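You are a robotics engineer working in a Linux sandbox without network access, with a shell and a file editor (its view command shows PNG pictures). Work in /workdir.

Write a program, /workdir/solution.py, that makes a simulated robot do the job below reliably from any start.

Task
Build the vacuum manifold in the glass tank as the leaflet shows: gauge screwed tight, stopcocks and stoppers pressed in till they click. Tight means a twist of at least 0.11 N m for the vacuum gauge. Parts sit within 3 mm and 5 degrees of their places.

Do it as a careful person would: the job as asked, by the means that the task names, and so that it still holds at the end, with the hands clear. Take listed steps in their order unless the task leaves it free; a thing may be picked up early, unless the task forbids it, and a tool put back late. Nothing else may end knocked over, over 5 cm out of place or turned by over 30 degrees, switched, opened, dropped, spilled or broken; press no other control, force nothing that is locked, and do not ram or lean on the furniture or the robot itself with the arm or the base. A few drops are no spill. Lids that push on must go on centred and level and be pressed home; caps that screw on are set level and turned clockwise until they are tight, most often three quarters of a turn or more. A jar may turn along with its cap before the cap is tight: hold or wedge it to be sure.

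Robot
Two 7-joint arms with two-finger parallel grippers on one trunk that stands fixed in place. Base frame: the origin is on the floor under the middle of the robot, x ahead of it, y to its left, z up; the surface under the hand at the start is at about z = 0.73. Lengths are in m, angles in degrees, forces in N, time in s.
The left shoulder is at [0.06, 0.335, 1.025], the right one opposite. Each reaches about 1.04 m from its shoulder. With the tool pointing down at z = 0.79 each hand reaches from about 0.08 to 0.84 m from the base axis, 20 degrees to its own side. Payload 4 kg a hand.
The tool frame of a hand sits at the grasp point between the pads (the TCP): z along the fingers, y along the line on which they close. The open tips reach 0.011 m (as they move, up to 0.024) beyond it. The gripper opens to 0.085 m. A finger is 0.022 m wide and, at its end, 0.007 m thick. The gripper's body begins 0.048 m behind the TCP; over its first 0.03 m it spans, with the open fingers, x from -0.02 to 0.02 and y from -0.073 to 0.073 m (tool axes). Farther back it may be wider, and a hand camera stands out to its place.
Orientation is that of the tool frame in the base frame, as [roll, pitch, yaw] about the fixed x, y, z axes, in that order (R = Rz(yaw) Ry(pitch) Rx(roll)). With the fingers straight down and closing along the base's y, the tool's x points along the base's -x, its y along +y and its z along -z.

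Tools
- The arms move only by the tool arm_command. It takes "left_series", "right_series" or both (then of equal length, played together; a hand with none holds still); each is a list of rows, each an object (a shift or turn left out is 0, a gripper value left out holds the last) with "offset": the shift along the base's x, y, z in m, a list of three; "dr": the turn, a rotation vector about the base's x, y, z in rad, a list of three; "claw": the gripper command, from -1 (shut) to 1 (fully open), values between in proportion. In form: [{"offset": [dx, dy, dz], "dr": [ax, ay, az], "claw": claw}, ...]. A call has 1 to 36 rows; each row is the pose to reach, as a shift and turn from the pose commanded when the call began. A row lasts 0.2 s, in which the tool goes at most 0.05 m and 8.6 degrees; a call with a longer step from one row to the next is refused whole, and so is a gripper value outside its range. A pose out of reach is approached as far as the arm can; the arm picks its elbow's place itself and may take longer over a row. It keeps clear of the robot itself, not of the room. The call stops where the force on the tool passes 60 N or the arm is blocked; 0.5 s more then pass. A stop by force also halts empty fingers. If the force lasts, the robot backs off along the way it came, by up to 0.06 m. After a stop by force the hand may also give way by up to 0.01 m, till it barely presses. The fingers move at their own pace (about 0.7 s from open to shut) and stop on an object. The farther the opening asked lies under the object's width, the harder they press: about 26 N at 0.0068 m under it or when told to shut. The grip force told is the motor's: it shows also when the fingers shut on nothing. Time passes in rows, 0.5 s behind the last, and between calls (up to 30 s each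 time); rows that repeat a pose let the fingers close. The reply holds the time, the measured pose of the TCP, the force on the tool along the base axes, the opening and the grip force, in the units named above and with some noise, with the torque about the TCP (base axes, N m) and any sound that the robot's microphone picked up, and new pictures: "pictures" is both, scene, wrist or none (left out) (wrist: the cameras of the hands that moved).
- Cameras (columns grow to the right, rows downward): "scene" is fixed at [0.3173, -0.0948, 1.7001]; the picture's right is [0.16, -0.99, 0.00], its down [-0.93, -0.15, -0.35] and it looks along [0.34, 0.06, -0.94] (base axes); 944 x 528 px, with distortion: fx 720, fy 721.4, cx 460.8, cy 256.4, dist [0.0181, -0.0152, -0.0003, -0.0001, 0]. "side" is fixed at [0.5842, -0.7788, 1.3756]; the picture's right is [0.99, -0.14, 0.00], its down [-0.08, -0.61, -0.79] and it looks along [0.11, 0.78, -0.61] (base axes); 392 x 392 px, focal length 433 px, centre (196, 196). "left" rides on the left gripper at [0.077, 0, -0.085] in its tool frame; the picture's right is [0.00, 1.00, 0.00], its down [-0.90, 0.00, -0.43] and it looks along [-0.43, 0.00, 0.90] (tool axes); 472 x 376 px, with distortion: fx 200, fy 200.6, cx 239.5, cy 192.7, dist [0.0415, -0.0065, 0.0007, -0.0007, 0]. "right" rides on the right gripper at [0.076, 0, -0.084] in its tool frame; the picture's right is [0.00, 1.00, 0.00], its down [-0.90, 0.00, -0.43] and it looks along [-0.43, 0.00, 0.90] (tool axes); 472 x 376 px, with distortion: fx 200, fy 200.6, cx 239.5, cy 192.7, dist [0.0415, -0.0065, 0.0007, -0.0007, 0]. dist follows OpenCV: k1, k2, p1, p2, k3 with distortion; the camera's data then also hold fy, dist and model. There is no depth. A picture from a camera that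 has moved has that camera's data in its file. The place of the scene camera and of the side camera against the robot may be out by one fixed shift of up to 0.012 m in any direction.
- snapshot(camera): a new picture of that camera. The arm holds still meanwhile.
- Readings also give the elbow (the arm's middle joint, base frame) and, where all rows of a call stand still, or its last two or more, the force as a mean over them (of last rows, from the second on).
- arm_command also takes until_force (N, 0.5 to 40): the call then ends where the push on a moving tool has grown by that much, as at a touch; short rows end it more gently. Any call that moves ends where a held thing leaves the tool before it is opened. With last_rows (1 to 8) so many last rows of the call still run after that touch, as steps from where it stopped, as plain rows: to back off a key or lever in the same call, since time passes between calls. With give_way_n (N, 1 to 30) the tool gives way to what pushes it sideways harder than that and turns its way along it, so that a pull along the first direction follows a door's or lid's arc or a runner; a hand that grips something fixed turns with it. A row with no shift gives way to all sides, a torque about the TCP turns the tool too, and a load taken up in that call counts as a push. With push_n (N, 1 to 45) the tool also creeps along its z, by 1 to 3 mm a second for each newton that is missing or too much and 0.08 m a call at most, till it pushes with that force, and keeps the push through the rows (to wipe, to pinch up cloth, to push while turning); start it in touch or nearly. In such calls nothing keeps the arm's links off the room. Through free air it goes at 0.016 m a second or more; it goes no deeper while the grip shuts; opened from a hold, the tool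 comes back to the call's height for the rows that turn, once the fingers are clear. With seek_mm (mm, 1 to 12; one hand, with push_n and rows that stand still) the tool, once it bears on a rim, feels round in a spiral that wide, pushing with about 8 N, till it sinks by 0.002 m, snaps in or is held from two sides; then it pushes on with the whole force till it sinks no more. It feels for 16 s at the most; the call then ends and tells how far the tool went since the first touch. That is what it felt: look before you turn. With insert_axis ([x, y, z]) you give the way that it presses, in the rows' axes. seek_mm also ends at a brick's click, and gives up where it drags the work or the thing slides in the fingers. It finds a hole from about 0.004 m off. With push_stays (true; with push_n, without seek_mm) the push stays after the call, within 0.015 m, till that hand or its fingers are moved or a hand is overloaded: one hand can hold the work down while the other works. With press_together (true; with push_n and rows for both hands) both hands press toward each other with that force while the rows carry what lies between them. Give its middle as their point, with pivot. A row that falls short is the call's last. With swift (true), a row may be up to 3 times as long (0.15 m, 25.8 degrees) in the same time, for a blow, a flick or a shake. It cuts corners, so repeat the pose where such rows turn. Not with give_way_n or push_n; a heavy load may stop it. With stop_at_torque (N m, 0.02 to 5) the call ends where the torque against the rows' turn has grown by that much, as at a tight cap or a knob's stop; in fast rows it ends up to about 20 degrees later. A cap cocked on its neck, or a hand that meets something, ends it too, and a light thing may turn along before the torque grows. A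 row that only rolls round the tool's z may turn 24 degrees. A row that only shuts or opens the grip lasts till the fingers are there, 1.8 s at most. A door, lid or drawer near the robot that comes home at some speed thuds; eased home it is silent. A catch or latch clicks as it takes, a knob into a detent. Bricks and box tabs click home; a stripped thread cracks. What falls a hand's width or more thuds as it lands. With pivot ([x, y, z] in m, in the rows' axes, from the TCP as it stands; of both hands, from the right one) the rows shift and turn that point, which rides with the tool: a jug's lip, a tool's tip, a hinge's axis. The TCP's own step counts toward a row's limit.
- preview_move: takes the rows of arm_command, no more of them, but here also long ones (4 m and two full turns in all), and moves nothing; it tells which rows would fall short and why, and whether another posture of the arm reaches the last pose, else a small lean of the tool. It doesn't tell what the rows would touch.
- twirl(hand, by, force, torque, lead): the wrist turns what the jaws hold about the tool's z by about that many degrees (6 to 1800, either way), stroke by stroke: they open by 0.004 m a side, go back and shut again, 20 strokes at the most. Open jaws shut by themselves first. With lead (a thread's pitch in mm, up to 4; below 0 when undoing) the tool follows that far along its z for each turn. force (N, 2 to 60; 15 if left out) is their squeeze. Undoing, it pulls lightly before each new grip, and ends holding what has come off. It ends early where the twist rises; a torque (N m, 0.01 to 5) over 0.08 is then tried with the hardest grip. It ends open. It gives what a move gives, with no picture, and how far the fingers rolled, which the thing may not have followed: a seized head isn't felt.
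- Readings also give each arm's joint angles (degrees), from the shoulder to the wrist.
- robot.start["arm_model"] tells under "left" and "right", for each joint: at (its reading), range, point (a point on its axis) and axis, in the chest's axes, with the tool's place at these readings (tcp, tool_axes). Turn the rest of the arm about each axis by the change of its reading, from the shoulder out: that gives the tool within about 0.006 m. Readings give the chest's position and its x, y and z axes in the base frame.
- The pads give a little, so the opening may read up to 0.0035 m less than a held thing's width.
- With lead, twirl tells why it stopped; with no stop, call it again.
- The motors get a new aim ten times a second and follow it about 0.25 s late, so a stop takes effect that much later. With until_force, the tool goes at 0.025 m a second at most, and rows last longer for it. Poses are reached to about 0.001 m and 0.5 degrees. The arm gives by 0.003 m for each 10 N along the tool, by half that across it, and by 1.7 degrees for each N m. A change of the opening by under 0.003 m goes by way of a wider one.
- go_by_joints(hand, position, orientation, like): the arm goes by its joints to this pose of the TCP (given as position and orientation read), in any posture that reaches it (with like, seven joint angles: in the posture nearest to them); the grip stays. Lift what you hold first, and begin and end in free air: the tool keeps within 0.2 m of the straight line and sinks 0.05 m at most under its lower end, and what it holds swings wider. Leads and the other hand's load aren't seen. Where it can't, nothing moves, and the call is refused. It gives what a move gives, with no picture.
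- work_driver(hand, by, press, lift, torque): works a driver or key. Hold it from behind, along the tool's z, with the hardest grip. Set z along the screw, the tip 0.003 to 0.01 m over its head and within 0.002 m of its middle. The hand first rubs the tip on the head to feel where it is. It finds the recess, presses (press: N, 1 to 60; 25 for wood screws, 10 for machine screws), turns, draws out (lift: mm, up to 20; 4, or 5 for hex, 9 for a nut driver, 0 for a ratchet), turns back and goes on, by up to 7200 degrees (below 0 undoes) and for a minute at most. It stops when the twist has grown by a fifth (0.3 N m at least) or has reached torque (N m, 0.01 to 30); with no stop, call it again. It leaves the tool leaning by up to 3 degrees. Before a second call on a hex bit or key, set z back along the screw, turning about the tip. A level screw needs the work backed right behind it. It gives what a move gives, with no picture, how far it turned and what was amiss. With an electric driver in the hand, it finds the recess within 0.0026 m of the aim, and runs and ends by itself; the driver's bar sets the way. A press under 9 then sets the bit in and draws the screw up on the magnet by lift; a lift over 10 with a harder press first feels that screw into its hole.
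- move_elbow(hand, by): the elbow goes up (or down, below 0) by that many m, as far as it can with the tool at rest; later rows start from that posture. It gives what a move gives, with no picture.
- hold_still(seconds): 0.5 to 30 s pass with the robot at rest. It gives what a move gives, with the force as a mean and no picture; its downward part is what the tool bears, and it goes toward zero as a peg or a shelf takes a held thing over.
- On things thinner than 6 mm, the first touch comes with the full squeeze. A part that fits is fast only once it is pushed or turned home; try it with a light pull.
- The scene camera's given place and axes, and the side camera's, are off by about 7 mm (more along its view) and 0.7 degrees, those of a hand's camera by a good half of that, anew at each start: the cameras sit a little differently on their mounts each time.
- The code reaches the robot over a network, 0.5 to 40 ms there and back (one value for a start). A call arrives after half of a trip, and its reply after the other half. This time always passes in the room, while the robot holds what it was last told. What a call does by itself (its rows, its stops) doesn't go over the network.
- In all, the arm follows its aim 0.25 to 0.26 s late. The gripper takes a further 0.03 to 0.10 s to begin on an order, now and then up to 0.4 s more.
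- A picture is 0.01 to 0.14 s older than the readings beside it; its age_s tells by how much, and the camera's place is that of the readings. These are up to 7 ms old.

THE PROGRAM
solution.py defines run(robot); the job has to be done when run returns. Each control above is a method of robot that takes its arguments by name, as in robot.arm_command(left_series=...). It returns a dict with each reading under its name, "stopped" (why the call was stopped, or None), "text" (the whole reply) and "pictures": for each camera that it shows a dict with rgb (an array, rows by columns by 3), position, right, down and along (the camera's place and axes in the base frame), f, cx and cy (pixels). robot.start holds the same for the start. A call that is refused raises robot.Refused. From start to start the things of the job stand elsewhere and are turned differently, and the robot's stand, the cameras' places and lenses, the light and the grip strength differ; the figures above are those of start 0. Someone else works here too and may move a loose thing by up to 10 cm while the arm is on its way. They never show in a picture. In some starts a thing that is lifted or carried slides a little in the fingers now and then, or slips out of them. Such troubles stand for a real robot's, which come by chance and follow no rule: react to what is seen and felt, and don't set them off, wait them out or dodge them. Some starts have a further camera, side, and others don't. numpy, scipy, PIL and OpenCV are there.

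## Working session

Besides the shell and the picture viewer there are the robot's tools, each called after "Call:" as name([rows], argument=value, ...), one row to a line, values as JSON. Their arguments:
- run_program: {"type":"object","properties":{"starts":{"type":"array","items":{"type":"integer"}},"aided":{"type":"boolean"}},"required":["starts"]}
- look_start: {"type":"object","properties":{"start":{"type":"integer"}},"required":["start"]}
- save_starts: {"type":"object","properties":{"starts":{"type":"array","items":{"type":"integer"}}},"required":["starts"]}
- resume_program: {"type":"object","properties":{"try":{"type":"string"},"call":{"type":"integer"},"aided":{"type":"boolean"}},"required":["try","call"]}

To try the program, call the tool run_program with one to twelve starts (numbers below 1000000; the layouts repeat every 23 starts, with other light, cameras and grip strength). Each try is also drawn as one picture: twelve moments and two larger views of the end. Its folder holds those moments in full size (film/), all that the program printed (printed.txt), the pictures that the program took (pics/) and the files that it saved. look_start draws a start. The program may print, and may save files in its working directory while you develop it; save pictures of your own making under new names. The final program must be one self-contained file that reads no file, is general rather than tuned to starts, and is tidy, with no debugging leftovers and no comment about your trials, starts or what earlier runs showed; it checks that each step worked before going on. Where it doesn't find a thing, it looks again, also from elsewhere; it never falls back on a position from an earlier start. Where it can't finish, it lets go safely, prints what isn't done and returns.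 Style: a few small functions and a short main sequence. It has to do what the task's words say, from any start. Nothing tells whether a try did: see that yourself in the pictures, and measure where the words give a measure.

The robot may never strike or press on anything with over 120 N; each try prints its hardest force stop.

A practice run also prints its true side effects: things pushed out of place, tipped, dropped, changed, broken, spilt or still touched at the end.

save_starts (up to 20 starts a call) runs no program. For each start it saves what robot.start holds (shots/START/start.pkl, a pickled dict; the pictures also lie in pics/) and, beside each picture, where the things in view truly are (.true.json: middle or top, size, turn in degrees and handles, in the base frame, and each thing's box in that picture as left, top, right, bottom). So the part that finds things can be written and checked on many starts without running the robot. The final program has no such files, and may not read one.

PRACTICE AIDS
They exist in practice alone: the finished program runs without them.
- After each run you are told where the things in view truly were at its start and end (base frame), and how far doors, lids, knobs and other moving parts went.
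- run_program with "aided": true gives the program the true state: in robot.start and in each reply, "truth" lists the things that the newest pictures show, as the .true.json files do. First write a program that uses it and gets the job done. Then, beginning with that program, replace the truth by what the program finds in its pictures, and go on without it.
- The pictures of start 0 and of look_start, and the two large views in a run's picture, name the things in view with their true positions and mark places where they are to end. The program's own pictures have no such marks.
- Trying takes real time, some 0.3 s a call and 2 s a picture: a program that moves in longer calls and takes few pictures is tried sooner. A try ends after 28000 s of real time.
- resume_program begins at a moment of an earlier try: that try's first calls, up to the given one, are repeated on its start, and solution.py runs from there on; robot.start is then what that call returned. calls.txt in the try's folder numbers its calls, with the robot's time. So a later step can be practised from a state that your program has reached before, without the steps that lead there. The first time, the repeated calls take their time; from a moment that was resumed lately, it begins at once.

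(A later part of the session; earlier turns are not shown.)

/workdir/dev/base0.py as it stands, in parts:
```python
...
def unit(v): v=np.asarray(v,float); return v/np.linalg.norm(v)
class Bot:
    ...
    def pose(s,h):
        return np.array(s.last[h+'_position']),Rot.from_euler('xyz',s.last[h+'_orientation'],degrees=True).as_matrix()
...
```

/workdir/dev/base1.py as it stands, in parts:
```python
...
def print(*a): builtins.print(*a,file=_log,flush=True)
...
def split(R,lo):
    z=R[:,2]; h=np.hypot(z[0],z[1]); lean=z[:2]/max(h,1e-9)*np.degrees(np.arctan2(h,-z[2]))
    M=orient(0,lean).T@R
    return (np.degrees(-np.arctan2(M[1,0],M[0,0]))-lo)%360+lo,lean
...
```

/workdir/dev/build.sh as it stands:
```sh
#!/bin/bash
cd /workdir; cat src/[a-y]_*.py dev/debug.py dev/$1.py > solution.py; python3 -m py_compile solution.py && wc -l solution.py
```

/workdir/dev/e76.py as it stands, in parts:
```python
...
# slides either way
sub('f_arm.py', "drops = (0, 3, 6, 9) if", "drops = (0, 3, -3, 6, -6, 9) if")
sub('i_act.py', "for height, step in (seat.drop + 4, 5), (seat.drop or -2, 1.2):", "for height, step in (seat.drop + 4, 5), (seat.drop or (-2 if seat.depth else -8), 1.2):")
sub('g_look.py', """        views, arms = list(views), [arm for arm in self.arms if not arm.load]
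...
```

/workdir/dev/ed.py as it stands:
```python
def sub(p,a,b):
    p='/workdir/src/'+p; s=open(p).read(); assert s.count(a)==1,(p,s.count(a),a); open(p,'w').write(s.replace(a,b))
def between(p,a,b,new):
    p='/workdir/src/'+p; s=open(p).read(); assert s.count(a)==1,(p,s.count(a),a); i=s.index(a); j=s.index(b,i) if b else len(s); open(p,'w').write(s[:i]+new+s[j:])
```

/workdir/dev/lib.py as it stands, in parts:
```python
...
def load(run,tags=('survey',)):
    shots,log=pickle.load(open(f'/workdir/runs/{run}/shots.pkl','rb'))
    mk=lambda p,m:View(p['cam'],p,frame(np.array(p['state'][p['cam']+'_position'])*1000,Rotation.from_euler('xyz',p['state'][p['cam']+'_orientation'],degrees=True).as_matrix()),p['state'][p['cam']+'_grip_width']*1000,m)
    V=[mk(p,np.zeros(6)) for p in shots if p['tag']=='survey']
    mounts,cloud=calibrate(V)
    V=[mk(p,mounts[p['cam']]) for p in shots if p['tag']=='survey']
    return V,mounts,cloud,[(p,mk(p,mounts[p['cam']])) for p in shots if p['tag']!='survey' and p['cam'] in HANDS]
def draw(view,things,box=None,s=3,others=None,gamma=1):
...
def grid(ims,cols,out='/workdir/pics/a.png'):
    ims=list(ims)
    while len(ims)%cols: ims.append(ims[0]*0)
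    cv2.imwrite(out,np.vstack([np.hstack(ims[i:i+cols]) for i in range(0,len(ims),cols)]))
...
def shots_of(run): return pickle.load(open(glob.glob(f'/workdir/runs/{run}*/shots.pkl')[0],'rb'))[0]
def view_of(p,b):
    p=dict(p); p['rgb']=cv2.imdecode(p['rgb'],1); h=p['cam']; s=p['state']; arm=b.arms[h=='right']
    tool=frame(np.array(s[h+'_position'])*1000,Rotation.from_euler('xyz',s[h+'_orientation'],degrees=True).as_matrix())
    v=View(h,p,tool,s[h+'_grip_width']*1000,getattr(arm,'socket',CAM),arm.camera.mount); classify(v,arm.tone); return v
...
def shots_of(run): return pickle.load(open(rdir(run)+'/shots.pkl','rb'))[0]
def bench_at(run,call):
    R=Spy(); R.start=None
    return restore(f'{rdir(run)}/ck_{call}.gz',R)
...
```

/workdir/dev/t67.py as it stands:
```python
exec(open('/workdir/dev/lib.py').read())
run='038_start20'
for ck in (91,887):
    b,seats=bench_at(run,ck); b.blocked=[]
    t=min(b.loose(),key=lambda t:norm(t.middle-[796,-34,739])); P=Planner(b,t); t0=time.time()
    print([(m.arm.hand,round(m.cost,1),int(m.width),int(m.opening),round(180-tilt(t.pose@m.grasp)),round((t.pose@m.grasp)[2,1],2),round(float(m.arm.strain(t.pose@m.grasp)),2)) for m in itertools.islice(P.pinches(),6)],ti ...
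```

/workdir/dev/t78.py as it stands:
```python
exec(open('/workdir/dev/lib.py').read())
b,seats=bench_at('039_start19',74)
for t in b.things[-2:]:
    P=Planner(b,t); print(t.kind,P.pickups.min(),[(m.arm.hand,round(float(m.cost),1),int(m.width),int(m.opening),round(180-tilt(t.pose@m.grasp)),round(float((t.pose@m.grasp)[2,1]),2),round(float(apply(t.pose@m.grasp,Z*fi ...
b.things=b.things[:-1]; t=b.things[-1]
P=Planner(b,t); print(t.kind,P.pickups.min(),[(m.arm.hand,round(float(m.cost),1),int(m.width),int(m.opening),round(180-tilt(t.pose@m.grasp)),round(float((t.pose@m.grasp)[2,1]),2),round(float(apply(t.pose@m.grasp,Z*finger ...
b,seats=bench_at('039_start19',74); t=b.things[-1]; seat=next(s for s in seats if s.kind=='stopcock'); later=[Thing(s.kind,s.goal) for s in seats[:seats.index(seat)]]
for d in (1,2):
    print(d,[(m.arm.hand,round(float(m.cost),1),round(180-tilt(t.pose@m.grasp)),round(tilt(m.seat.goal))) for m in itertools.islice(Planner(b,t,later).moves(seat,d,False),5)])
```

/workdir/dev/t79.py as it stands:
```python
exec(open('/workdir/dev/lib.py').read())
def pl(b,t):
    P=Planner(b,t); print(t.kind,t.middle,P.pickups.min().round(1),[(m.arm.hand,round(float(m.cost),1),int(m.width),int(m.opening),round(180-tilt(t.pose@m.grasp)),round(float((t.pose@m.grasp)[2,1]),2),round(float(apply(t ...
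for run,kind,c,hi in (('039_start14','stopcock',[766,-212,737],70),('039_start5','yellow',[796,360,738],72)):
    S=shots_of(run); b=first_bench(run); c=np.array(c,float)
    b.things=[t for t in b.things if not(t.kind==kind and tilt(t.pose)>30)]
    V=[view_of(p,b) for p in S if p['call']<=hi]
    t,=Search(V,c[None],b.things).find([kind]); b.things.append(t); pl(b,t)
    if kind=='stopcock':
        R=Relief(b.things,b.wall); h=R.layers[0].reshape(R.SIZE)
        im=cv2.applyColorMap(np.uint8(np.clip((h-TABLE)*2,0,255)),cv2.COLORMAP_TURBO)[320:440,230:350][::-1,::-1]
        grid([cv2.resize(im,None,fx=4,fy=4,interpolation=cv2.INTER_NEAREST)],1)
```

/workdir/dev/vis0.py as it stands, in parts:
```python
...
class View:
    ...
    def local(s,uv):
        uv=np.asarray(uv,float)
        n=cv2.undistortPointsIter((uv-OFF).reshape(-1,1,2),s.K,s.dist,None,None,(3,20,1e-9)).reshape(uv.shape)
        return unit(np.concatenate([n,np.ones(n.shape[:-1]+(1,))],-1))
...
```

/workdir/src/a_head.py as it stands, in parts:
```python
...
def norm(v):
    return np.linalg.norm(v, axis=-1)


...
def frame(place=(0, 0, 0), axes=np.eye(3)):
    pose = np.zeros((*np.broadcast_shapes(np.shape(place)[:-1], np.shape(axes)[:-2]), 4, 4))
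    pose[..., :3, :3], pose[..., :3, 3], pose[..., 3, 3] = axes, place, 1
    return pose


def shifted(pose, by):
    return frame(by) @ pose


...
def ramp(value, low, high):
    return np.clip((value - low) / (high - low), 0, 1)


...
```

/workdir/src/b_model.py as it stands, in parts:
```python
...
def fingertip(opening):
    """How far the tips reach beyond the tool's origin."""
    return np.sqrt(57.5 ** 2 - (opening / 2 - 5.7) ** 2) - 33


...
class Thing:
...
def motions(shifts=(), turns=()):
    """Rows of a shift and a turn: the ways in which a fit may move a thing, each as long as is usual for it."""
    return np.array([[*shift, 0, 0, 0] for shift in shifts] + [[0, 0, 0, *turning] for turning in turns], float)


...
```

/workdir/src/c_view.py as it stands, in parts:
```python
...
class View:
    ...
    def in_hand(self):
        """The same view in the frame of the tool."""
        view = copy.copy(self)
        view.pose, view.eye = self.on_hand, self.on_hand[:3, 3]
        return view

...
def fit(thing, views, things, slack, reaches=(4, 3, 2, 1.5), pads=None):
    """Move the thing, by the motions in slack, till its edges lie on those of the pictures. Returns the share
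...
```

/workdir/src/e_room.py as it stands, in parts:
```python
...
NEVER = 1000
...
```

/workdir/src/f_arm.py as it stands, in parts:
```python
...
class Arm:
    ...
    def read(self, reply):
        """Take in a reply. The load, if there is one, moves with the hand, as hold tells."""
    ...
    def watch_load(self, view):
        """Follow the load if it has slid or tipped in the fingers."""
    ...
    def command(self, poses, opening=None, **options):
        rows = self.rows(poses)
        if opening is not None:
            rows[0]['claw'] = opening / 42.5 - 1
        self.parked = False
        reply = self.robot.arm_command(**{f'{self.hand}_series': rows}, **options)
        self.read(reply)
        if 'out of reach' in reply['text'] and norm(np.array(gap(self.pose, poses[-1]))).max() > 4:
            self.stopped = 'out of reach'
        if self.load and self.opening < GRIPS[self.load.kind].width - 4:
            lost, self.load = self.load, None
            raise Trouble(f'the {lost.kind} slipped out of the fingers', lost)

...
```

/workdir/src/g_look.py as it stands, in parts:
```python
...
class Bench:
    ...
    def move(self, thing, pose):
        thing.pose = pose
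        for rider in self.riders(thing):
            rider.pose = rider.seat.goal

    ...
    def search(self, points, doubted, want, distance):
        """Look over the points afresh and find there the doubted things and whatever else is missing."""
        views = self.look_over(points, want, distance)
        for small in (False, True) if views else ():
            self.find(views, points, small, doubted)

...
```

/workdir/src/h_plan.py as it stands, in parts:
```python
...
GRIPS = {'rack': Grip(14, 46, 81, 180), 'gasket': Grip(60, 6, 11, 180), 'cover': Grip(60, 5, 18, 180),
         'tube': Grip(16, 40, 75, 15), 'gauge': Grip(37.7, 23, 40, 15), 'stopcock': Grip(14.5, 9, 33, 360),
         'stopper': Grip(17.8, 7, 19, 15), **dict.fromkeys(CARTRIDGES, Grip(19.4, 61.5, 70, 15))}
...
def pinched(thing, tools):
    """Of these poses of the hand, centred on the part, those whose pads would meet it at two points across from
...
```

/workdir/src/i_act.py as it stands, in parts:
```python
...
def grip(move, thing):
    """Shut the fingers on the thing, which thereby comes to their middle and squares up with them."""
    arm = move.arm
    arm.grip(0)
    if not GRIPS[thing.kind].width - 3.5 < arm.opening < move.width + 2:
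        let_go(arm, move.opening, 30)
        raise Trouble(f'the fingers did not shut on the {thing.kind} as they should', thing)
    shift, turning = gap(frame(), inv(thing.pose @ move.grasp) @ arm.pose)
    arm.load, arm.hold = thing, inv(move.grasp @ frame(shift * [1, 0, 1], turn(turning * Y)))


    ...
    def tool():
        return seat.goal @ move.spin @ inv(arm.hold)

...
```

View /workdir/pics/a.png

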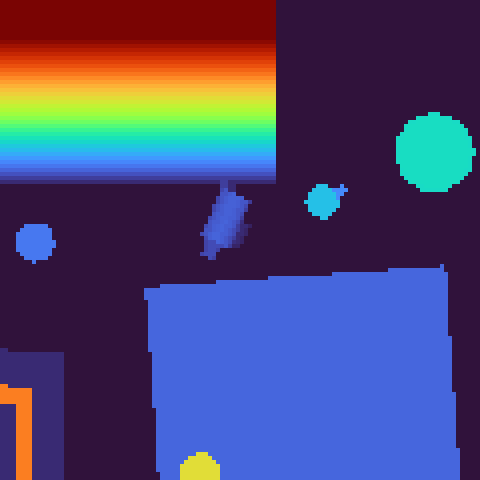

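```bash
cd /workdir/dev; cat > e80.py <<'EOF'
from ed import *
between('h_plan.py', "def pinched(thing, tools):", None, '''def pinched(thing, tools):
    """Of these poses of the hand, centred on the part, those whose pads would reach past its widest place on
    both sides; with the width there, and what speaks against each."""
    skin, tip = local(np.float32(tools), np.float32(thing.skin[::2])), fingertip(GRIPS[thing.kind].width)
    depth, contacts, margins = tip - 2 - skin[..., 2], [], []
    for side in (-1, 1):
        out = np.where((np.abs(skin[..., 0]) < 11) & (depth > -8), side * skin[..., 1], -NEVER)
        touching = out > out.max(1, keepdims=True) - 0.4
        margins.append(np.max(np.where(touching, depth, -NEVER), 1))
        touching &= depth >= np.minimum(margins[-1], -2)[:, None]
        contacts.append(np.sum(skin * touching[..., None], 1) / touching.sum(1, keepdims=True))
    span, middle = contacts[1] - contacts[0], (contacts[0] + contacts[1]) / 2
    width, slant = np.int_(np.rint(np.clip(span[:, 1], 0, 85))), norm(unit(span)[:, ::2])
    margin = np.min([*margins, 9 - np.abs(middle[:, 0])], 0)
    good = (margin > -0.5) & (slant < 0.6) & (width > GRIPS[thing.kind].width - 2) & (width < 78)
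    tools = tools @ frame(middle * Y + np.outer(tip - fingertip(width), Z))
    return tools[good], width[good], (12 * slant + 10 * ramp(margin, 4, -0.5) + 8 * np.abs(tools[:, 2, 1]))[good]
''')
EOF
python3 e80.py; python3 t78.py; python3 t67.py; python3 t79.py
```

```text
purple 1002.1387302145899 [('left', 16.7, 35, 46, 12, -0.2, 738.1), ('left', 16.7, 35, 46, 12, 0.2, 738.1), ('left', 17.2, 36, 58, 12, -0.18, 738.6), ('left', 17.2, 36, 58, 12, 0.18, 738.6), ('left', 18.4, 39, 61, 12, -0.18, 738.9), ('left', 18.4, 39, 61, 12, 0.18, 738.9)]
stopcock 9.5092094757491 [('left', 6.9, 14, 25, 12, 0.21, 739.3), ('left', 7.2, 14, 25, 12, -0.21, 739.3), ('left', 7.9, 14, 25, 12, 0.2, 741.1), ('left', 8.0, 16, 38, 0, -0.0, 736.2), ('left', 8.0, 16, 38, 0, -0.0, 737.7), ('left', 8.0, 16, 38, 0, -0.0, 739.2)]
purple 1002.1387302145899 [('left', 11.3, 39, 61, 0, -0.0, 732.7), ('left', 11.3, 39, 61, 0, -0.0, 734.2), ('left', 14.5, 39, 61, 0, -0.0, 735.7), ('left', 16.7, 35, 46, 12, -0.2, 738.1), ('left', 16.7, 35, 46, 12, 0.2, 738.1), ('left', 17.2, 36, 58, 12, -0.18, 738.6)]
1 []
2 []
[('right', np.float64(22.8), 20, 42, 19, np.float64(-0.32), 0.65), ('right', np.float64(22.8), 20, 42, 19, np.float64(0.32), 0.65), ('left', np.float64(23.9), 20, 42, 26, np.float64(0.28), 0.59)] 3.7972867488861084
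[] 3.1213130950927734
stopcock [ 765.84 -211.95  737.36] 1008.5 [('right', 15.7, 23, 34, 12, 0.0, 734.2), ('right', 20.8, 26, 48, 12, -0.02, 735.6), ('right', 21.9, 23, 28, 12, -0.07, 735.5)]
yellow [796.37 360.83 738.09] 1004.3 [('left', 7.3, 70, 75, 12, -0.0, 733.8), ('left', 7.4, 70, 75, 12, -0.0, 734.0), ('left', 7.7, 70, 75, 19, -0.0, 735.4), ('left', 8.2, 70, 75, 12, -0.07, 736.8)]
```

```bash
cd /workdir/dev; cat > e81.py <<'EOF'
from ed import *
sub('i_act.py', "if not GRIPS[thing.kind].width - 3.5 < arm.opening < move.width + 2:", "if not GRIPS[thing.kind].width - 6 < arm.opening < move.width + 2:")
sub('f_arm.py', "self.opening < GRIPS[self.load.kind].width - 4:", "self.opening < GRIPS[self.load.kind].width - 6:")
EOF
python3 e81.py; cat > t80.py <<'EOF'
exec(open('/workdir/dev/lib.py').read())
def log(*a): print(*a)
run='039_start5'; S=shots_of(run); b,seats=bench_at(run,376); ims=[]
for i in (70,71):
    v=view_of(S[i],b); arm=b.arms[1]; k,h=S[i]['held'][0]; arm.pose=v.tool; arm.opening=14.6; arm.hold=h; arm.load=Thing(k,v.tool@h)
    arm.watch_load(v); print(local(h,arm.hold[:3,3]))
    pads=Z*(fingertip(14.6)-6); up=arm.pose[2,:3]; loose=motions([X*0.3,Y*0.15,up*1.5],[Y,h[:3,2]*5])
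    for d in (-9,-7.5,-6,-4.5,-3,0):
        t=Thing(k,shifted(h,-up*d)); print(d,round(fit(t,[v.in_hand()],[],loose,pads=pads),2),local(h,t.pose[:3,3]))
    ims.append(draw(v,[arm.load],(200,190,280,270),6))
grid(ims,2)
EOF
python3 t80.py; grep -h "TAKEN" ../runs/03[589]*/log.txt | cut -c1-200
```

```text
   hold stopcock 0.29 slid 0.66 6.0 TAKEN change [-3.29 -0.01 -4.65] [-0.41 -4.62 -1.2 ] was  is 
[-0.48  1.82  5.38]
-9 0.26 [0.08 0.04 8.9 ]
-7.5 0.41 [0.07 0.01 7.22]
-6 0.6 [0.04 0.05 5.1 ]
-4.5 0.62 [0.02 0.08 4.99]
-3 0.61 [0.01 0.12 4.88]
0 0.27 [0.05 0.02 0.1 ]
   hold stopcock 0.3 slid 0.67 4.9 TAKEN change [-1.5  -0.03 -4.65] [-0.31 -0.17 -1.16] was  is 
[-0.01  0.17  4.89]
-9 0.38 [0.1  0.02 9.06]
-7.5 0.35 [ 0.08 -0.01  7.38]
-6 0.66 [0.02 0.03 5.08]
-4.5 0.67 [0.01 0.07 4.96]
-3 0.66 [0.01 0.1  4.83]
0 0.29 [0.06 0.04 0.27]
[699 1156]    hold stopper 0.16 slid 0.65 3.5 TAKEN change [-2.4  0.  -1.9] [ 0.  -5.1  0. ] was T? is T?
[579 951]    hold stopcock 0.09 slid 0.56 11.6 TAKEN change [-4.  -0.  10.3] [-2.4 10.1  1.4] was T[-2.1  1.4  0. ] tilt 0 dyaw -9.4 is T[-4.9  2.8  9.6] tilt 0 dyaw -6.4
[84 160]    hold stopper 0.21 slid 0.63 5.7 TAKEN change [-4.8  0.  -0.5] [ -0.  -16.8   0. ] was T[-0.  -0.8 -1.6] tilt 0 is T[-1.3 -2.2  0.4] tilt 0
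```

```bash
cd /workdir/dev; grep -A34 -h "MOVE stopcock \[ *64[01].* -28[5-8]" ../runs/03[0-7]_start5/log.txt | grep -E "MOVE|hold|left|dab|TROUB" | cut -c1-170 | head -20; grep -h "hold" ../runs/039*/log.txt | awk '$4!="tube" && $5<0.5' | cut -c1-190 | head -40
```

```text
[493 854] MOVE stopcock [ 641.2 -287.4  746.5] 0 right 5.1 lean 25 open 36.5 36.5 to seat
[505 870]    hold stopcock 0.72 change [-0.  -0.  -0.1] [-0.   0.2 -0. ] was T? is T?
[190 318]    hold stopcock 0.46 slid 0.67 4.1  change [ 0.  -0.1  0. ] [ 0.8 -0.1  0.2] was T[ 0.7 -0.4  0. ] tilt 94 dyaw 5.9 is T[ 0.8 -0.4  0.1] tilt 94 dyaw 5.7
[653 1093]    hold yellow 0.48 slid 0.53 0.5  change [ 0.4 -0.   0. ] [0.  0.3 0. ] was T[ 0.8 -0.2  0.3] tilt 1 is T[ 0.8 -0.4  0.3] tilt 1
[579 940]    hold purple 0.45 slid 0.45 0.7  change [-0.2  0.   0.1] [ 0.  -0.4 -0. ] was T[ 0.3 -0.6  0.1] tilt 1 is T[ 0.3 -0.6  0.2] tilt 1
[101 189]    hold stopcock 0.4 slid 0.6 2.3  change [-0.1 -0.  -0. ] [-0.2  0.1  0.5] was T[-1.   0.1 -0.2] tilt 2 dyaw -3.7 is T[-0.9  0.  -0.2] tilt 2 dyaw -3.1
[103 192]    hold stopcock 0.35 slid 0.57 2.3  change [0. 0. 0.] [ 0.   0.2 -0.1] was T[-0.4 -0.3 -0. ] tilt 2 dyaw -3.0 is T[-0.4 -0.3 -0. ] tilt 2 dyaw -3.0
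[84 160]    hold stopper 0.21 slid 0.63 5.7 TAKEN change [-4.8  0.  -0.5] [ -0.  -16.8   0. ] was T[-0.  -0.8 -1.6] tilt 0 is T[-1.3 -2.2  0.4] tilt 0
[105 204]    hold yellow 0.06 slid 0.24 3.8  change [-0.5  0.  -0.7] [ 0.  -1.3  0. ] was T[-2.2  1.2 -0.7] tilt 95 is T[-1.7  0.9 -1.3] tilt 95
[107 208]    hold yellow 0.14 slid 0.21 3.5  change [-0.   0.  -0.1] [-0.  -0.1  0. ] was T[-2.1  1.1 -0.2] tilt 95 is T[-2.1  1.1 -0.3] tilt 95
[137 245]    hold rack 0.45 slid 0.52 6.9  change [-1.7  0.   0.6] [-0.  -2.  -0.1] was T[-0.4 -0.1  0.3] tilt 0 dyaw -0.2 is T[-0.7 -0.1  0.7] tilt 0 dyaw -0.4
[391 667]    hold stopcock 0.29 slid 0.4 2.8  change [-0.  -0.2 -0. ] [-0.4 -0.  -1.4] was T? is T?
[404 686]    hold stopcock 0.3 slid 0.41 8.1  change [-0.1 -0.2 -0. ] [-0.3 -0.  -1.2] was T? is T?
[421 705]    hold orange 0.47 slid 0.64 1.1  change [0.3 0.  0.3] [ 0.  -0.1  0. ] was T[ 0.2 -1.4  0.5] tilt 1 is T[ 0.1 -1.1  0.8] tilt 1
[444 735]    hold green 0.46 slid 0.47 0.5  change [-0.3  0.  -0. ] [ 0.  -0.3 -0. ] was T[0.  0.4 0.4] tilt 1 is T[-0.   0.3  0.3] tilt 1
```

```bash
cd /workdir; cat > dev/final.py <<'EOF'
"""Tidy build: src without the log lines."""
import glob, re, ast
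text = ''.join(open(f).read() for f in sorted(glob.glob('/workdir/src/[a-y]_*.py')))
lines = [l for l in text.split('\n') if not re.match(r'\s*(if .*: )?log\(', l)]
text = '\n'.join(lines)
assert 'tdiff' not in text and not re.search(r'(?<![\w.])log\(', text)
ast.parse(text)
open('/workdir/final_candidate.py', 'w').write(text)
print(len(lines), 'lines; longest', max(map(len, lines)), '; over 125:', sum(len(l) > 125 for l in lines))
EOF
python3 dev/final.py; bash dev/build.sh m2
```

```text
1981 lines; longest 143 ; over 125: 16
2076 solution.py
```

Call:
run_program(starts=[42,51,37,66,6,9,11,13,15], aided=true)

```text
start 42: the program did not end by itself; ended at 139 s after 76 calls; force stops 0; side effects: none; picture: runs/040_start42/film.png
truly, at the start (base frame, m): manifold tank middle [0.655, 0.027, 0.778], turned -90.0 degrees; collecting rack middle [0.508, 0.236, 0.77], turned -176.0 degrees; tank gasket middle [0.546, 0.034, 0.735], turned -86.0 degrees; manifold cover middle [0.516, -0.193, 0.739], turned -89.0 degrees; collecting tube middle [0.652, 0.306, 0.771], turned -90.0 degrees; orange cartridge middle [0.828, 0.282, 0.765], turned 22.0 degrees; collecting tube middle [0.652, 0.27, 0.771], turned -90.0 degrees; green cartridge middle [0.776, 0.33, 0.765], turned 91.0 degrees; collecting tube middle [0.652, 0.234, 0.771], turned -90.0 degrees; purple cartridge middle [0.741, 0.133, 0.739], turned -166.0 degrees; collecting tube middle [0.652, 0.198, 0.771], turned -90.0 degrees; yellow cartridge middle [0.751, 0.077, 0.765], turned -98.0 degrees; vacuum gauge middle [0.557, -0.009, 0.75], turned -102.0 degrees; stopcock middle [0.731, -0.017, 0.746], turned -80.0 degrees; cartridge stopper middle [0.583, -0.162, 0.739],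 turned 20.0 degrees; stopcock middle [0.71, 0.118, 0.74], turned -76.0 degrees
truly, at the end (base frame, m): manifold tank middle [0.655, 0.027, 0.778], turned -90.0 degrees; collecting rack middle [0.508, 0.236, 0.77], turned -176.0 degrees; tank gasket middle [0.546, 0.034, 0.735], turned -86.0 degrees; manifold cover middle [0.516, -0.193, 0.739], turned -89.0 degrees; collecting tube middle [0.652, 0.306, 0.771], turned -90.0 degrees; orange cartridge middle [0.828, 0.282, 0.765], turned 22.0 degrees; collecting tube middle [0.652, 0.27, 0.771], turned -90.0 degrees; green cartridge middle [0.776, 0.33, 0.765], turned 91.0 degrees; collecting tube middle [0.652, 0.234, 0.771], turned -90.0 degrees; purple cartridge middle [0.741, 0.133, 0.739], turned -166.0 degrees; collecting tube middle [0.652, 0.198, 0.771], turned -90.0 degrees; yellow cartridge middle [0.751, 0.077, 0.765], turned -98.0 degrees; vacuum gauge middle [0.557, -0.009, 0.75], turned -102.0 degrees; stopcock middle [0.731, -0.017, 0.746], turned -80.0 degrees; cartridge stopper middle [0.583, -0.162, 0.739], turned 20.0 degrees; stopcock middle [0.71, 0.118, 0.74], turned -76.0 degrees

start 51: the program did not end by itself; ended at 138 s after 71 calls; force stops 0; side effects: none; picture: runs/040_start51/film.png
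truly, at the start (base frame, m): manifold tank middle [0.705, 0.027, 0.778], turned -90.0 degrees; collecting rack middle [0.563, 0.248, 0.77], turned 75.0 degrees; tank gasket middle [0.554, 0.025, 0.735], turned -94.0 degrees; manifold cover middle [0.584, -0.183, 0.739], turned -90.0 degrees; collecting tube middle [0.723, 0.284, 0.771], turned -91.0 degrees; orange cartridge middle [0.644, 0.293, 0.765], turned 46.0 degrees; collecting tube middle [0.723, 0.248, 0.771], turned -91.0 degrees; green cartridge middle [0.809, 0.113, 0.765], turned 28.0 degrees; collecting tube middle [0.722, 0.212, 0.771], turned -91.0 degrees; purple cartridge middle [0.8, -0.062, 0.765], turned -9.0 degrees; collecting tube middle [0.722, 0.176, 0.771], turned -91.0 degrees; yellow cartridge middle [0.797, 0.361, 0.738], turned -5.0 degrees; vacuum gauge middle [0.605, -0.017, 0.75], turned 41.0 degrees; stopcock middle [0.69, -0.177, 0.753], turned -179.0 degrees; cartridge stopper middle [0.797, 0.047, 0.739], turned 137.0 degrees; stopcock middle [0.867, -0.245, 0.746], turned 57.0 degrees
truly, at the end (base frame, m): manifold tank middle [0.705, 0.027, 0.778], turned -90.0 degrees; collecting rack middle [0.563, 0.248, 0.77], turned 75.0 degrees; tank gasket middle [0.554, 0.025, 0.735], turned -94.0 degrees; manifold cover middle [0.584, -0.183, 0.739], turned -90.0 degrees; collecting tube middle [0.723, 0.284, 0.771], turned -91.0 degrees; orange cartridge middle [0.644, 0.293, 0.765], turned 46.0 degrees; collecting tube middle [0.723, 0.248, 0.771], turned -91.0 degrees; green cartridge middle [0.809, 0.113, 0.765], turned 28.0 degrees; collecting tube middle [0.722, 0.212, 0.771], turned -91.0 degrees; purple cartridge middle [0.8, -0.062, 0.765], turned -9.0 degrees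; collecting tube middle [0.722, 0.176, 0.771], turned -91.0 degrees; yellow cartridge middle [0.797, 0.361, 0.738], turned -5.0 degrees; vacuum gauge middle [0.605, -0.017, 0.75], turned 41.0 degrees; stopcock middle [0.69, -0.177, 0.753], turned -179.0 degrees; cartridge stopper middle [0.797, 0.047, 0.739], turned 137.0 degrees; stopcock middle [0.867, -0.245, 0.746], turned 57.0 degrees

start 37: the program ran to its end; ended at 1279 s after 784 calls; force stops 0; side effects: none; picture: runs/040_start37/film.png
truly, at the start (base frame, m): manifold tank middle [0.656, -0.022, 0.778], turned -90.0 degrees; collecting rack middle [0.488, 0.203, 0.77], turned -86.0 degrees; tank gasket middle [0.52, -0.023, 0.735], turned -90.0 degrees; manifold cover middle [0.543, -0.305, 0.739], turned -114.0 degrees; collecting tube middle [0.668, 0.239, 0.771], turned -91.0 degrees; orange cartridge middle [0.604, 0.136, 0.765], turned 143.0 degrees; collecting tube middle [0.667, 0.203, 0.771], turned -91.0 degrees; green cartridge middle [0.561, 0.128, 0.765], turned -36.0 degrees; collecting tube middle [0.666, 0.167, 0.771], turned -91.0 degrees; purple cartridge middle [0.752, 0.006, 0.765], turned 99.0 degrees; collecting tube middle [0.665, 0.131, 0.771], turned -91.0 degrees; yellow cartridge middle [0.576, 0.031, 0.765], turned -145.0 degrees; vacuum gauge middle [0.803, -0.318, 0.75], turned -107.0 degrees; stopcock middle [0.78, -0.264, 0.746], turned 28.0 degrees; cartridge stopper middle [0.46, -0.133, 0.739], turned 64.0 degrees; stopcock middle [0.765, -0.214, 0.736], turned 66.0 degrees
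truly, at the end (base frame, m): manifold tank middle [0.656, -0.021, 0.778], turned -90.0 degrees; collecting rack middle [0.656, -0.023, 0.782], turned 90.0 degrees; tank gasket middle [0.655, -0.021, 0.825], turned 90.0 degrees; manifold cover middle [0.656, -0.021, 0.835], turned 90.0 degrees; collecting tube middle [0.656, -0.096, 0.783], turned 90.0 degrees; orange cartridge middle [0.656, 0.053, 0.893], turned 97.0 degrees; collecting tube middle [0.657, -0.062, 0.783], turned 180.0 degrees; green cartridge middle [0.656, 0.02, 0.893], turned -142.0 degrees; collecting tube middle [0.656, 0.017, 0.783], turned 180.0 degrees; purple cartridge middle [0.655, -0.06, 0.893], turned 7.0 degrees; collecting tube middle [0.657, 0.051, 0.783], turned 90.0 degrees; yellow cartridge middle [0.655, -0.093, 0.893], turned 125.0 degrees; vacuum gauge middle [0.656, -0.021, 0.856], turned -62.0 degrees; stopcock middle [0.653, -0.06, 0.852], turned -94.0 degrees; cartridge stopper middle [0.656, 0.02, 0.931], turned 78.0 degrees; stopcock middle [0.652, -0.093, 0.852], turned -91.0 degrees
real 1174

start 66: the program ran to its end; ended at 1147 s after 668 calls; force stops 0; side effects: none; picture: runs/040_start66/film.png
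truly, at the start (base frame, m): manifold tank middle [0.656, -0.013, 0.778], turned -45.0 degrees; collecting rack middle [0.398, 0.034, 0.77], turned 152.0 degrees; tank gasket middle [0.552, -0.123, 0.735], turned -41.0 degrees; manifold cover middle [0.726, -0.31, 0.739], turned 151.0 degrees; collecting tube middle [0.457, 0.182, 0.771], turned -45.0 degrees; orange cartridge middle [0.443, 0.216, 0.765], turned 61.0 degrees; collecting tube middle [0.482, 0.157, 0.771], turned -45.0 degrees; green cartridge middle [0.672, 0.114, 0.765], turned 83.0 degrees; collecting tube middle [0.508, 0.132, 0.771], turned -45.0 degrees; purple cartridge middle [0.431, 0.118, 0.765], turned 52.0 degrees; collecting tube middle [0.533, 0.106, 0.771], turned -45.0 degrees; yellow cartridge middle [0.593, 0.27, 0.765], turned -98.0 degrees; vacuum gauge middle [0.625, -0.115, 0.75], turned -159.0 degrees; stopcock middle [0.951, -0.085, 0.746], turned 28.0 degrees; cartridge stopper middle [0.479, 0.073, 0.739], turned 133.0 degrees; stopcock middle [0.71, 0.086, 0.746], turned -147.0 degrees
truly, at the end (base frame, m): manifold tank middle [0.656, -0.013, 0.778], turned -45.0 degrees; collecting rack middle [0.656, -0.013, 0.782], turned 135.0 degrees; tank gasket middle [0.656, -0.013, 0.825], turned 135.0 degrees; manifold cover middle [0.655, -0.012, 0.835], turned -45.0 degrees; collecting tube middle [0.685, -0.041, 0.783], turned 81.0 degrees; orange cartridge middle [0.604, 0.04, 0.893], turned -164.0 degrees; collecting tube middle [0.627, 0.016, 0.783], turned -156.0 degrees; green cartridge middle [0.627, 0.016, 0.893], turned -172.0 degrees; collecting tube middle [0.707, -0.064, 0.783], turned 136.0 degrees; purple cartridge middle [0.683, -0.04, 0.893], turned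 -39.0 degrees; collecting tube middle [0.604, 0.039, 0.783], turned -44.0 degrees; yellow cartridge middle [0.707, -0.064, 0.893], turned -115.0 degrees; vacuum gauge middle [0.655, -0.012, 0.856], turned 156.0 degrees; stopcock middle [0.705, -0.066, 0.852], turned -45.0 degrees; cartridge stopper middle [0.627, 0.016, 0.931], turned -138.0 degrees; stopcock middle [0.625, 0.014, 0.852], turned -45.0 degrees
real 1074

start 6: the program ran to its end; ended at 973 s after 607 calls; force stops 0; side effects: none; picture: runs/040_start6/film.png
truly, at the start (base frame, m): manifold tank middle [0.655, 0.027, 0.778], turned -90.0 degrees; collecting rack middle [0.513, 0.238, 0.77], turned 176.0 degrees; tank gasket middle [0.482, 0.08, 0.735], turned -108.0 degrees; manifold cover middle [0.473, -0.267, 0.739], turned 104.0 degrees; collecting tube middle [0.654, 0.312, 0.771], turned -92.0 degrees; orange cartridge middle [0.766, 0.202, 0.765], turned -5.0 degrees; collecting tube middle [0.653, 0.276, 0.771], turned -92.0 degrees; green cartridge middle [0.549, 0.333, 0.765], turned -126.0 degrees; collecting tube middle [0.652, 0.24, 0.771], turned -92.0 degrees; purple cartridge middle [0.761, 0.126, 0.765], turned -153.0 degrees; collecting tube middle [0.65, 0.204, 0.771], turned -92.0 degrees; yellow cartridge middle [0.754, -0.038, 0.765], turned -92.0 degrees; vacuum gauge middle [0.75, -0.138, 0.75], turned 75.0 degrees; stopcock middle [0.572, -0.059, 0.746], turned -8.0 degrees; cartridge stopper middle [0.487, -0.132, 0.739], turned 58.0 degrees; stopcock middle [0.647, -0.285, 0.746], turned -26.0 degrees
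truly, at the end (base frame, m): manifold tank middle [0.655, 0.027, 0.778], turned -90.0 degrees; collecting rack middle [0.656, 0.026, 0.782], turned -90.0 degrees; tank gasket middle [0.655, 0.027, 0.825], turned 90.0 degrees; manifold cover middle [0.655, 0.027, 0.835], turned -91.0 degrees; collecting tube middle [0.656, 0.099, 0.783], turned -90.0 degrees; orange cartridge middle [0.656, 0.1, 0.893], turned -50.0 degrees; collecting tube middle [0.656, -0.014, 0.783], turned -180.0 degrees; green cartridge middle [0.656, 0.066, 0.893], turned -96.0 degrees; collecting tube middle [0.656, 0.066, 0.783], turned 1.0 degrees; purple cartridge middle [0.655, -0.013, 0.893], turned -168.0 degrees; collecting tube middle [0.656, -0.047, 0.783], turned 89.0 degrees; yellow cartridge middle [0.654, -0.047, 0.893], turned -32.0 degrees; vacuum gauge middle [0.655, 0.027, 0.856], turned 89.0 degrees; stopcock middle [0.653, 0.067, 0.852], turned -92.0 degrees; cartridge stopper middle [0.656, 0.1, 0.931], turned 177.0 degrees; stopcock middle [0.652, -0.013, 0.852], turned -89.0 degrees
real 949

start 9: the program ran to its end; ended at 660 s after 396 calls; force stops 0; side effects: none; picture: runs/040_start9/film.png
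truly, at the start (base frame, m): manifold tank middle [0.662, 0.028, 0.778], turned 70.0 degrees; collecting rack middle [0.486, 0.251, 0.77], turned -81.0 degrees; tank gasket middle [0.532, 0.043, 0.735], turned -90.0 degrees; manifold cover middle [0.52, -0.195, 0.739], turned -90.0 degrees; collecting tube middle [0.652, 0.306, 0.771], turned -90.0 degrees; orange cartridge middle [0.866, 0.324, 0.765], turned 76.0 degrees; collecting tube middle [0.652, 0.27, 0.771], turned -90.0 degrees; green cartridge middle [0.759, 0.199, 0.765], turned 73.0 degrees; collecting tube middle [0.652, 0.234, 0.771], turned -90.0 degrees; purple cartridge middle [0.577, 0.314, 0.765], turned -161.0 degrees; collecting tube middle [0.652, 0.198, 0.771], turned -90.0 degrees; yellow cartridge middle [0.758, 0.285, 0.765], turned -47.0 degrees; vacuum gauge middle [0.448, -0.059, 0.75], turned 85.0 degrees; stopcock middle [0.592, -0.126, 0.746], turned 52.0 degrees; cartridge stopper middle [0.533, 0.07, 0.739], turned 159.0 degrees; stopcock middle [0.46, -0.159, 0.746], turned -49.0 degrees
truly, at the end (base frame, m): manifold tank middle [0.662, 0.028, 0.778], turned 70.0 degrees; collecting rack middle [0.662, 0.026, 0.782], turned -111.0 degrees; tank gasket middle [0.663, 0.028, 0.825], turned -111.0 degrees; manifold cover middle [0.663, 0.027, 0.835], turned -111.0 degrees; collecting tube middle [0.676, 0.063, 0.783], turned -49.0 degrees; orange cartridge middle [0.866, 0.324, 0.765], turned 76.0 degrees; collecting tube middle [0.648, -0.011, 0.783], turned -39.0 degrees; green cartridge middle [0.759, 0.199, 0.765], turned 73.0 degrees; collecting tube middle [0.688, 0.094, 0.783], turned -111.0 degrees; purple cartridge middle [0.577, 0.314, 0.765], turned -161.0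 degrees; collecting tube middle [0.636, -0.042, 0.783], turned -111.0 degrees; yellow cartridge middle [0.758, 0.285, 0.765], turned -47.0 degrees; vacuum gauge middle [0.663, 0.027, 0.856], turned 83.0 degrees; stopcock middle [0.68, 0.063, 0.852], turned 68.0 degrees; cartridge stopper middle [0.533, 0.07, 0.739], turned 159.0 degrees; stopcock middle [0.652, -0.011, 0.852], turned 68.0 degrees
Not finished: row 1 steps farther than a row can; nothing moved. Not done: stopcock, orange, green, purple, yellow, stopper, stopper, stopper, stopper
real 689

start 11: the program ran to its end; ended at 1465 s after 913 calls; force stops 0; side effects: vm stopper0 on the floor; picture: runs/040_start11/film.png
truly, at the start (base frame, m): manifold tank middle [0.655, 0.027, 0.778], turned -90.0 degrees; collecting rack middle [0.498, 0.255, 0.77], turned 70.0 degrees; tank gasket middle [0.52, 0.027, 0.735], turned -90.0 degrees; manifold cover middle [0.506, -0.186, 0.739], turned -90.0 degrees; collecting tube middle [0.64, 0.322, 0.771], turned -88.0 degrees; orange cartridge middle [0.762, 0.303, 0.765], turned -59.0 degrees; collecting tube middle [0.641, 0.286, 0.771], turned -88.0 degrees; green cartridge middle [0.604, 0.166, 0.765], turned -79.0 degrees; collecting tube middle [0.642, 0.25, 0.771], turned -88.0 degrees; purple cartridge middle [0.75, 0.026, 0.765], turned 18.0 degrees; collecting tube middle [0.643, 0.214, 0.771], turned -88.0 degrees; yellow cartridge middle [0.58, 0.108, 0.765], turned 53.0 degrees; vacuum gauge middle [0.75, -0.058, 0.75], turned -75.0 degrees; stopcock middle [0.438, -0.08, 0.746], turned -52.0 degrees; cartridge stopper middle [0.755, 0.102, 0.739], turned -151.0 degrees; stopcock middle [0.571, -0.21, 0.746], turned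 -27.0 degrees
truly, at the end (base frame, m): manifold tank middle [0.684, 0.017, 0.778], turned -91.0 degrees; collecting rack middle [0.664, 0.151, 0.76], turned -167.0 degrees; tank gasket middle [0.52, 0.027, 0.735], turned -90.0 degrees; manifold cover middle [0.506, -0.186, 0.739], turned -90.0 degrees; collecting tube middle [0.64, 0.322, 0.771], turned -88.0 degrees; orange cartridge middle [0.762, 0.303, 0.765], turned -59.0 degrees; collecting tube middle [0.641, 0.286, 0.771], turned -88.0 degrees; green cartridge middle [0.6, 0.207, 0.739], turned 4.0 degrees; collecting tube middle [0.643, 0.251, 0.772], turned -88.0 degrees; purple cartridge middle [0.75, 0.026, 0.765], turned 18.0 degrees; collecting tube middle [0.637, 0.228, 0.782], turned -64.0 degrees; yellow cartridge middle [0.541, 0.161, 0.739], turned 35.0 degrees; vacuum gauge middle [0.75, -0.058, 0.75], turned -75.0 degrees; stopcock middle [0.438, -0.08, 0.746], turned -52.0 degrees; cartridge stopper middle [0.549, 0.382, 0.009], turned -95.0 degrees; stopcock middle [0.571, -0.21, 0.746], turned -27.0 degrees
Not finished: no rack was found. Not done: rack, tube, tube, tube, tube, gasket, cover, gauge, stopcock, stopcock, stopcock, stopcock, orange, green, purple, yellow, stopper, stopper, stopper, stopper
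real 1272

start 13: the program ran to its end; ended at 946 s after 590 calls; force stops 0; side effects: none; picture: runs/040_start13/film.png
truly, at the start (base frame, m): manifold tank middle [0.63, 0.008, 0.778], turned -94.0 degrees; collecting rack middle [0.511, 0.249, 0.77], turned -90.0 degrees; tank gasket middle [0.51, 0.043, 0.735], turned -91.0 degrees; manifold cover middle [0.52, -0.195, 0.739], turned -90.0 degrees; collecting tube middle [0.662, 0.323, 0.771], turned -88.0 degrees; orange cartridge middle [0.76, 0.161, 0.765], turned -25.0 degrees; collecting tube middle [0.663, 0.287, 0.771], turned -88.0 degrees; green cartridge middle [0.58, 0.278, 0.765], turned -155.0 degrees; collecting tube middle [0.665, 0.251, 0.771], turned -88.0 degrees; purple cartridge middle [0.459, 0.211, 0.765], turned 115.0 degrees; collecting tube middle [0.666, 0.216, 0.771], turned -88.0 degrees; yellow cartridge middle [0.619, 0.16, 0.765], turned 26.0 degrees; vacuum gauge middle [0.749, 0.032, 0.75], turned -24.0 degrees; stopcock middle [0.826, -0.272, 0.746], turned 20.0 degrees; cartridge stopper middle [0.437, 0.057, 0.739], turned 68.0 degrees; stopcock middle [0.728, -0.031, 0.746], turned -155.0 degrees
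truly, at the end (base frame, m): manifold tank middle [0.63, 0.008, 0.778], turned -94.0 degrees; collecting rack middle [0.63, 0.008, 0.782], turned 86.0 degrees; tank gasket middle [0.63, 0.008, 0.825], turned -94.0 degrees; manifold cover middle [0.63, 0.008, 0.835], turned 86.0 degrees; collecting tube middle [0.627, -0.032, 0.783], turned 177.0 degrees; orange cartridge middle [0.635, 0.081, 0.893], turned -75.0 degrees; collecting tube middle [0.632, 0.048, 0.783], turned -19.0 degrees; green cartridge middle [0.633, 0.048, 0.893], turned -114.0 degrees; collecting tube middle [0.624, -0.064, 0.783], turned 87.0 degrees; purple cartridge middle [0.627, -0.032, 0.893], turned -130.0 degrees; collecting tube middle [0.635, 0.082, 0.783], turned -94.0 degrees; yellow cartridge middle [0.624, -0.065, 0.893], turned 67.0 degrees; vacuum gauge middle [0.63, 0.008, 0.856], turned -89.0 degrees; stopcock middle [0.621, -0.065, 0.852], turned -94.0 degrees; cartridge stopper middle [0.635, 0.081, 0.931], turned -176.0 degrees; stopcock middle [0.624, -0.032, 0.852], turned -96.0 degrees
real 927

start 15: the program ran to its end; ended at 1002 s after 627 calls; force stops 0; side effects: none; picture: runs/040_start15/film.png
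truly, at the start (base frame, m): manifold tank middle [0.661, 0.074, 0.778], turned -90.0 degrees; collecting rack middle [0.516, 0.37, 0.77], turned 171.0 degrees; tank gasket middle [0.52, 0.077, 0.735], turned -90.0 degrees; manifold cover middle [0.53, -0.176, 0.739], turned -113.0 degrees; collecting tube middle [0.652, 0.356, 0.771], turned -90.0 degrees; orange cartridge middle [0.752, 0.196, 0.765], turned 148.0 degrees; collecting tube middle [0.652, 0.32, 0.771], turned -90.0 degrees; green cartridge middle [0.535, 0.205, 0.765], turned 140.0 degrees; collecting tube middle [0.652, 0.284, 0.771], turned -90.0 degrees; purple cartridge middle [0.569, -0.046, 0.765], turned 95.0 degrees; collecting tube middle [0.652, 0.248, 0.771], turned -90.0 degrees; yellow cartridge middle [0.564, 0.294, 0.765], turned 146.0 degrees; vacuum gauge middle [0.75, -0.076, 0.75], turned -149.0 degrees; stopcock middle [0.653, -0.065, 0.746], turned -67.0 degrees; cartridge stopper middle [0.579, -0.007, 0.739], turned 13.0 degrees; stopcock middle [0.462, 0.095, 0.746], turned -140.0 degrees
truly, at the end (base frame, m): manifold tank middle [0.661, 0.074, 0.778], turned -90.0 degrees; collecting rack middle [0.662, 0.074, 0.782], turned -90.0 degrees; tank gasket middle [0.661, 0.075, 0.825], turned -90.0 degrees; manifold cover middle [0.66, 0.075, 0.835], turned -90.0 degrees; collecting tube middle [0.662, 0.114, 0.783], turned 0.0 degrees; orange cartridge middle [0.661, 0.148, 0.893], turned -92.0 degrees; collecting tube middle [0.662, 0.034, 0.783], turned 180.0 degrees; green cartridge middle [0.66, 0.115, 0.893], turned -176.0 degrees; collecting tube middle [0.663, 0.001, 0.783], turned 90.0 degrees; purple cartridge middle [0.66, 0.035, 0.893], turned -160.0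 degrees; collecting tube middle [0.663, 0.147, 0.783], turned -89.0 degrees; yellow cartridge middle [0.66, 0.002, 0.893], turned 41.0 degrees; vacuum gauge middle [0.66, 0.075, 0.856], turned -161.0 degrees; stopcock middle [0.658, 0.115, 0.852], turned -89.0 degrees; cartridge stopper middle [0.66, 0.035, 0.931], turned 13.0 degrees; stopcock middle [0.658, 0.148, 0.852], turned -90.0 degrees
real 985
```

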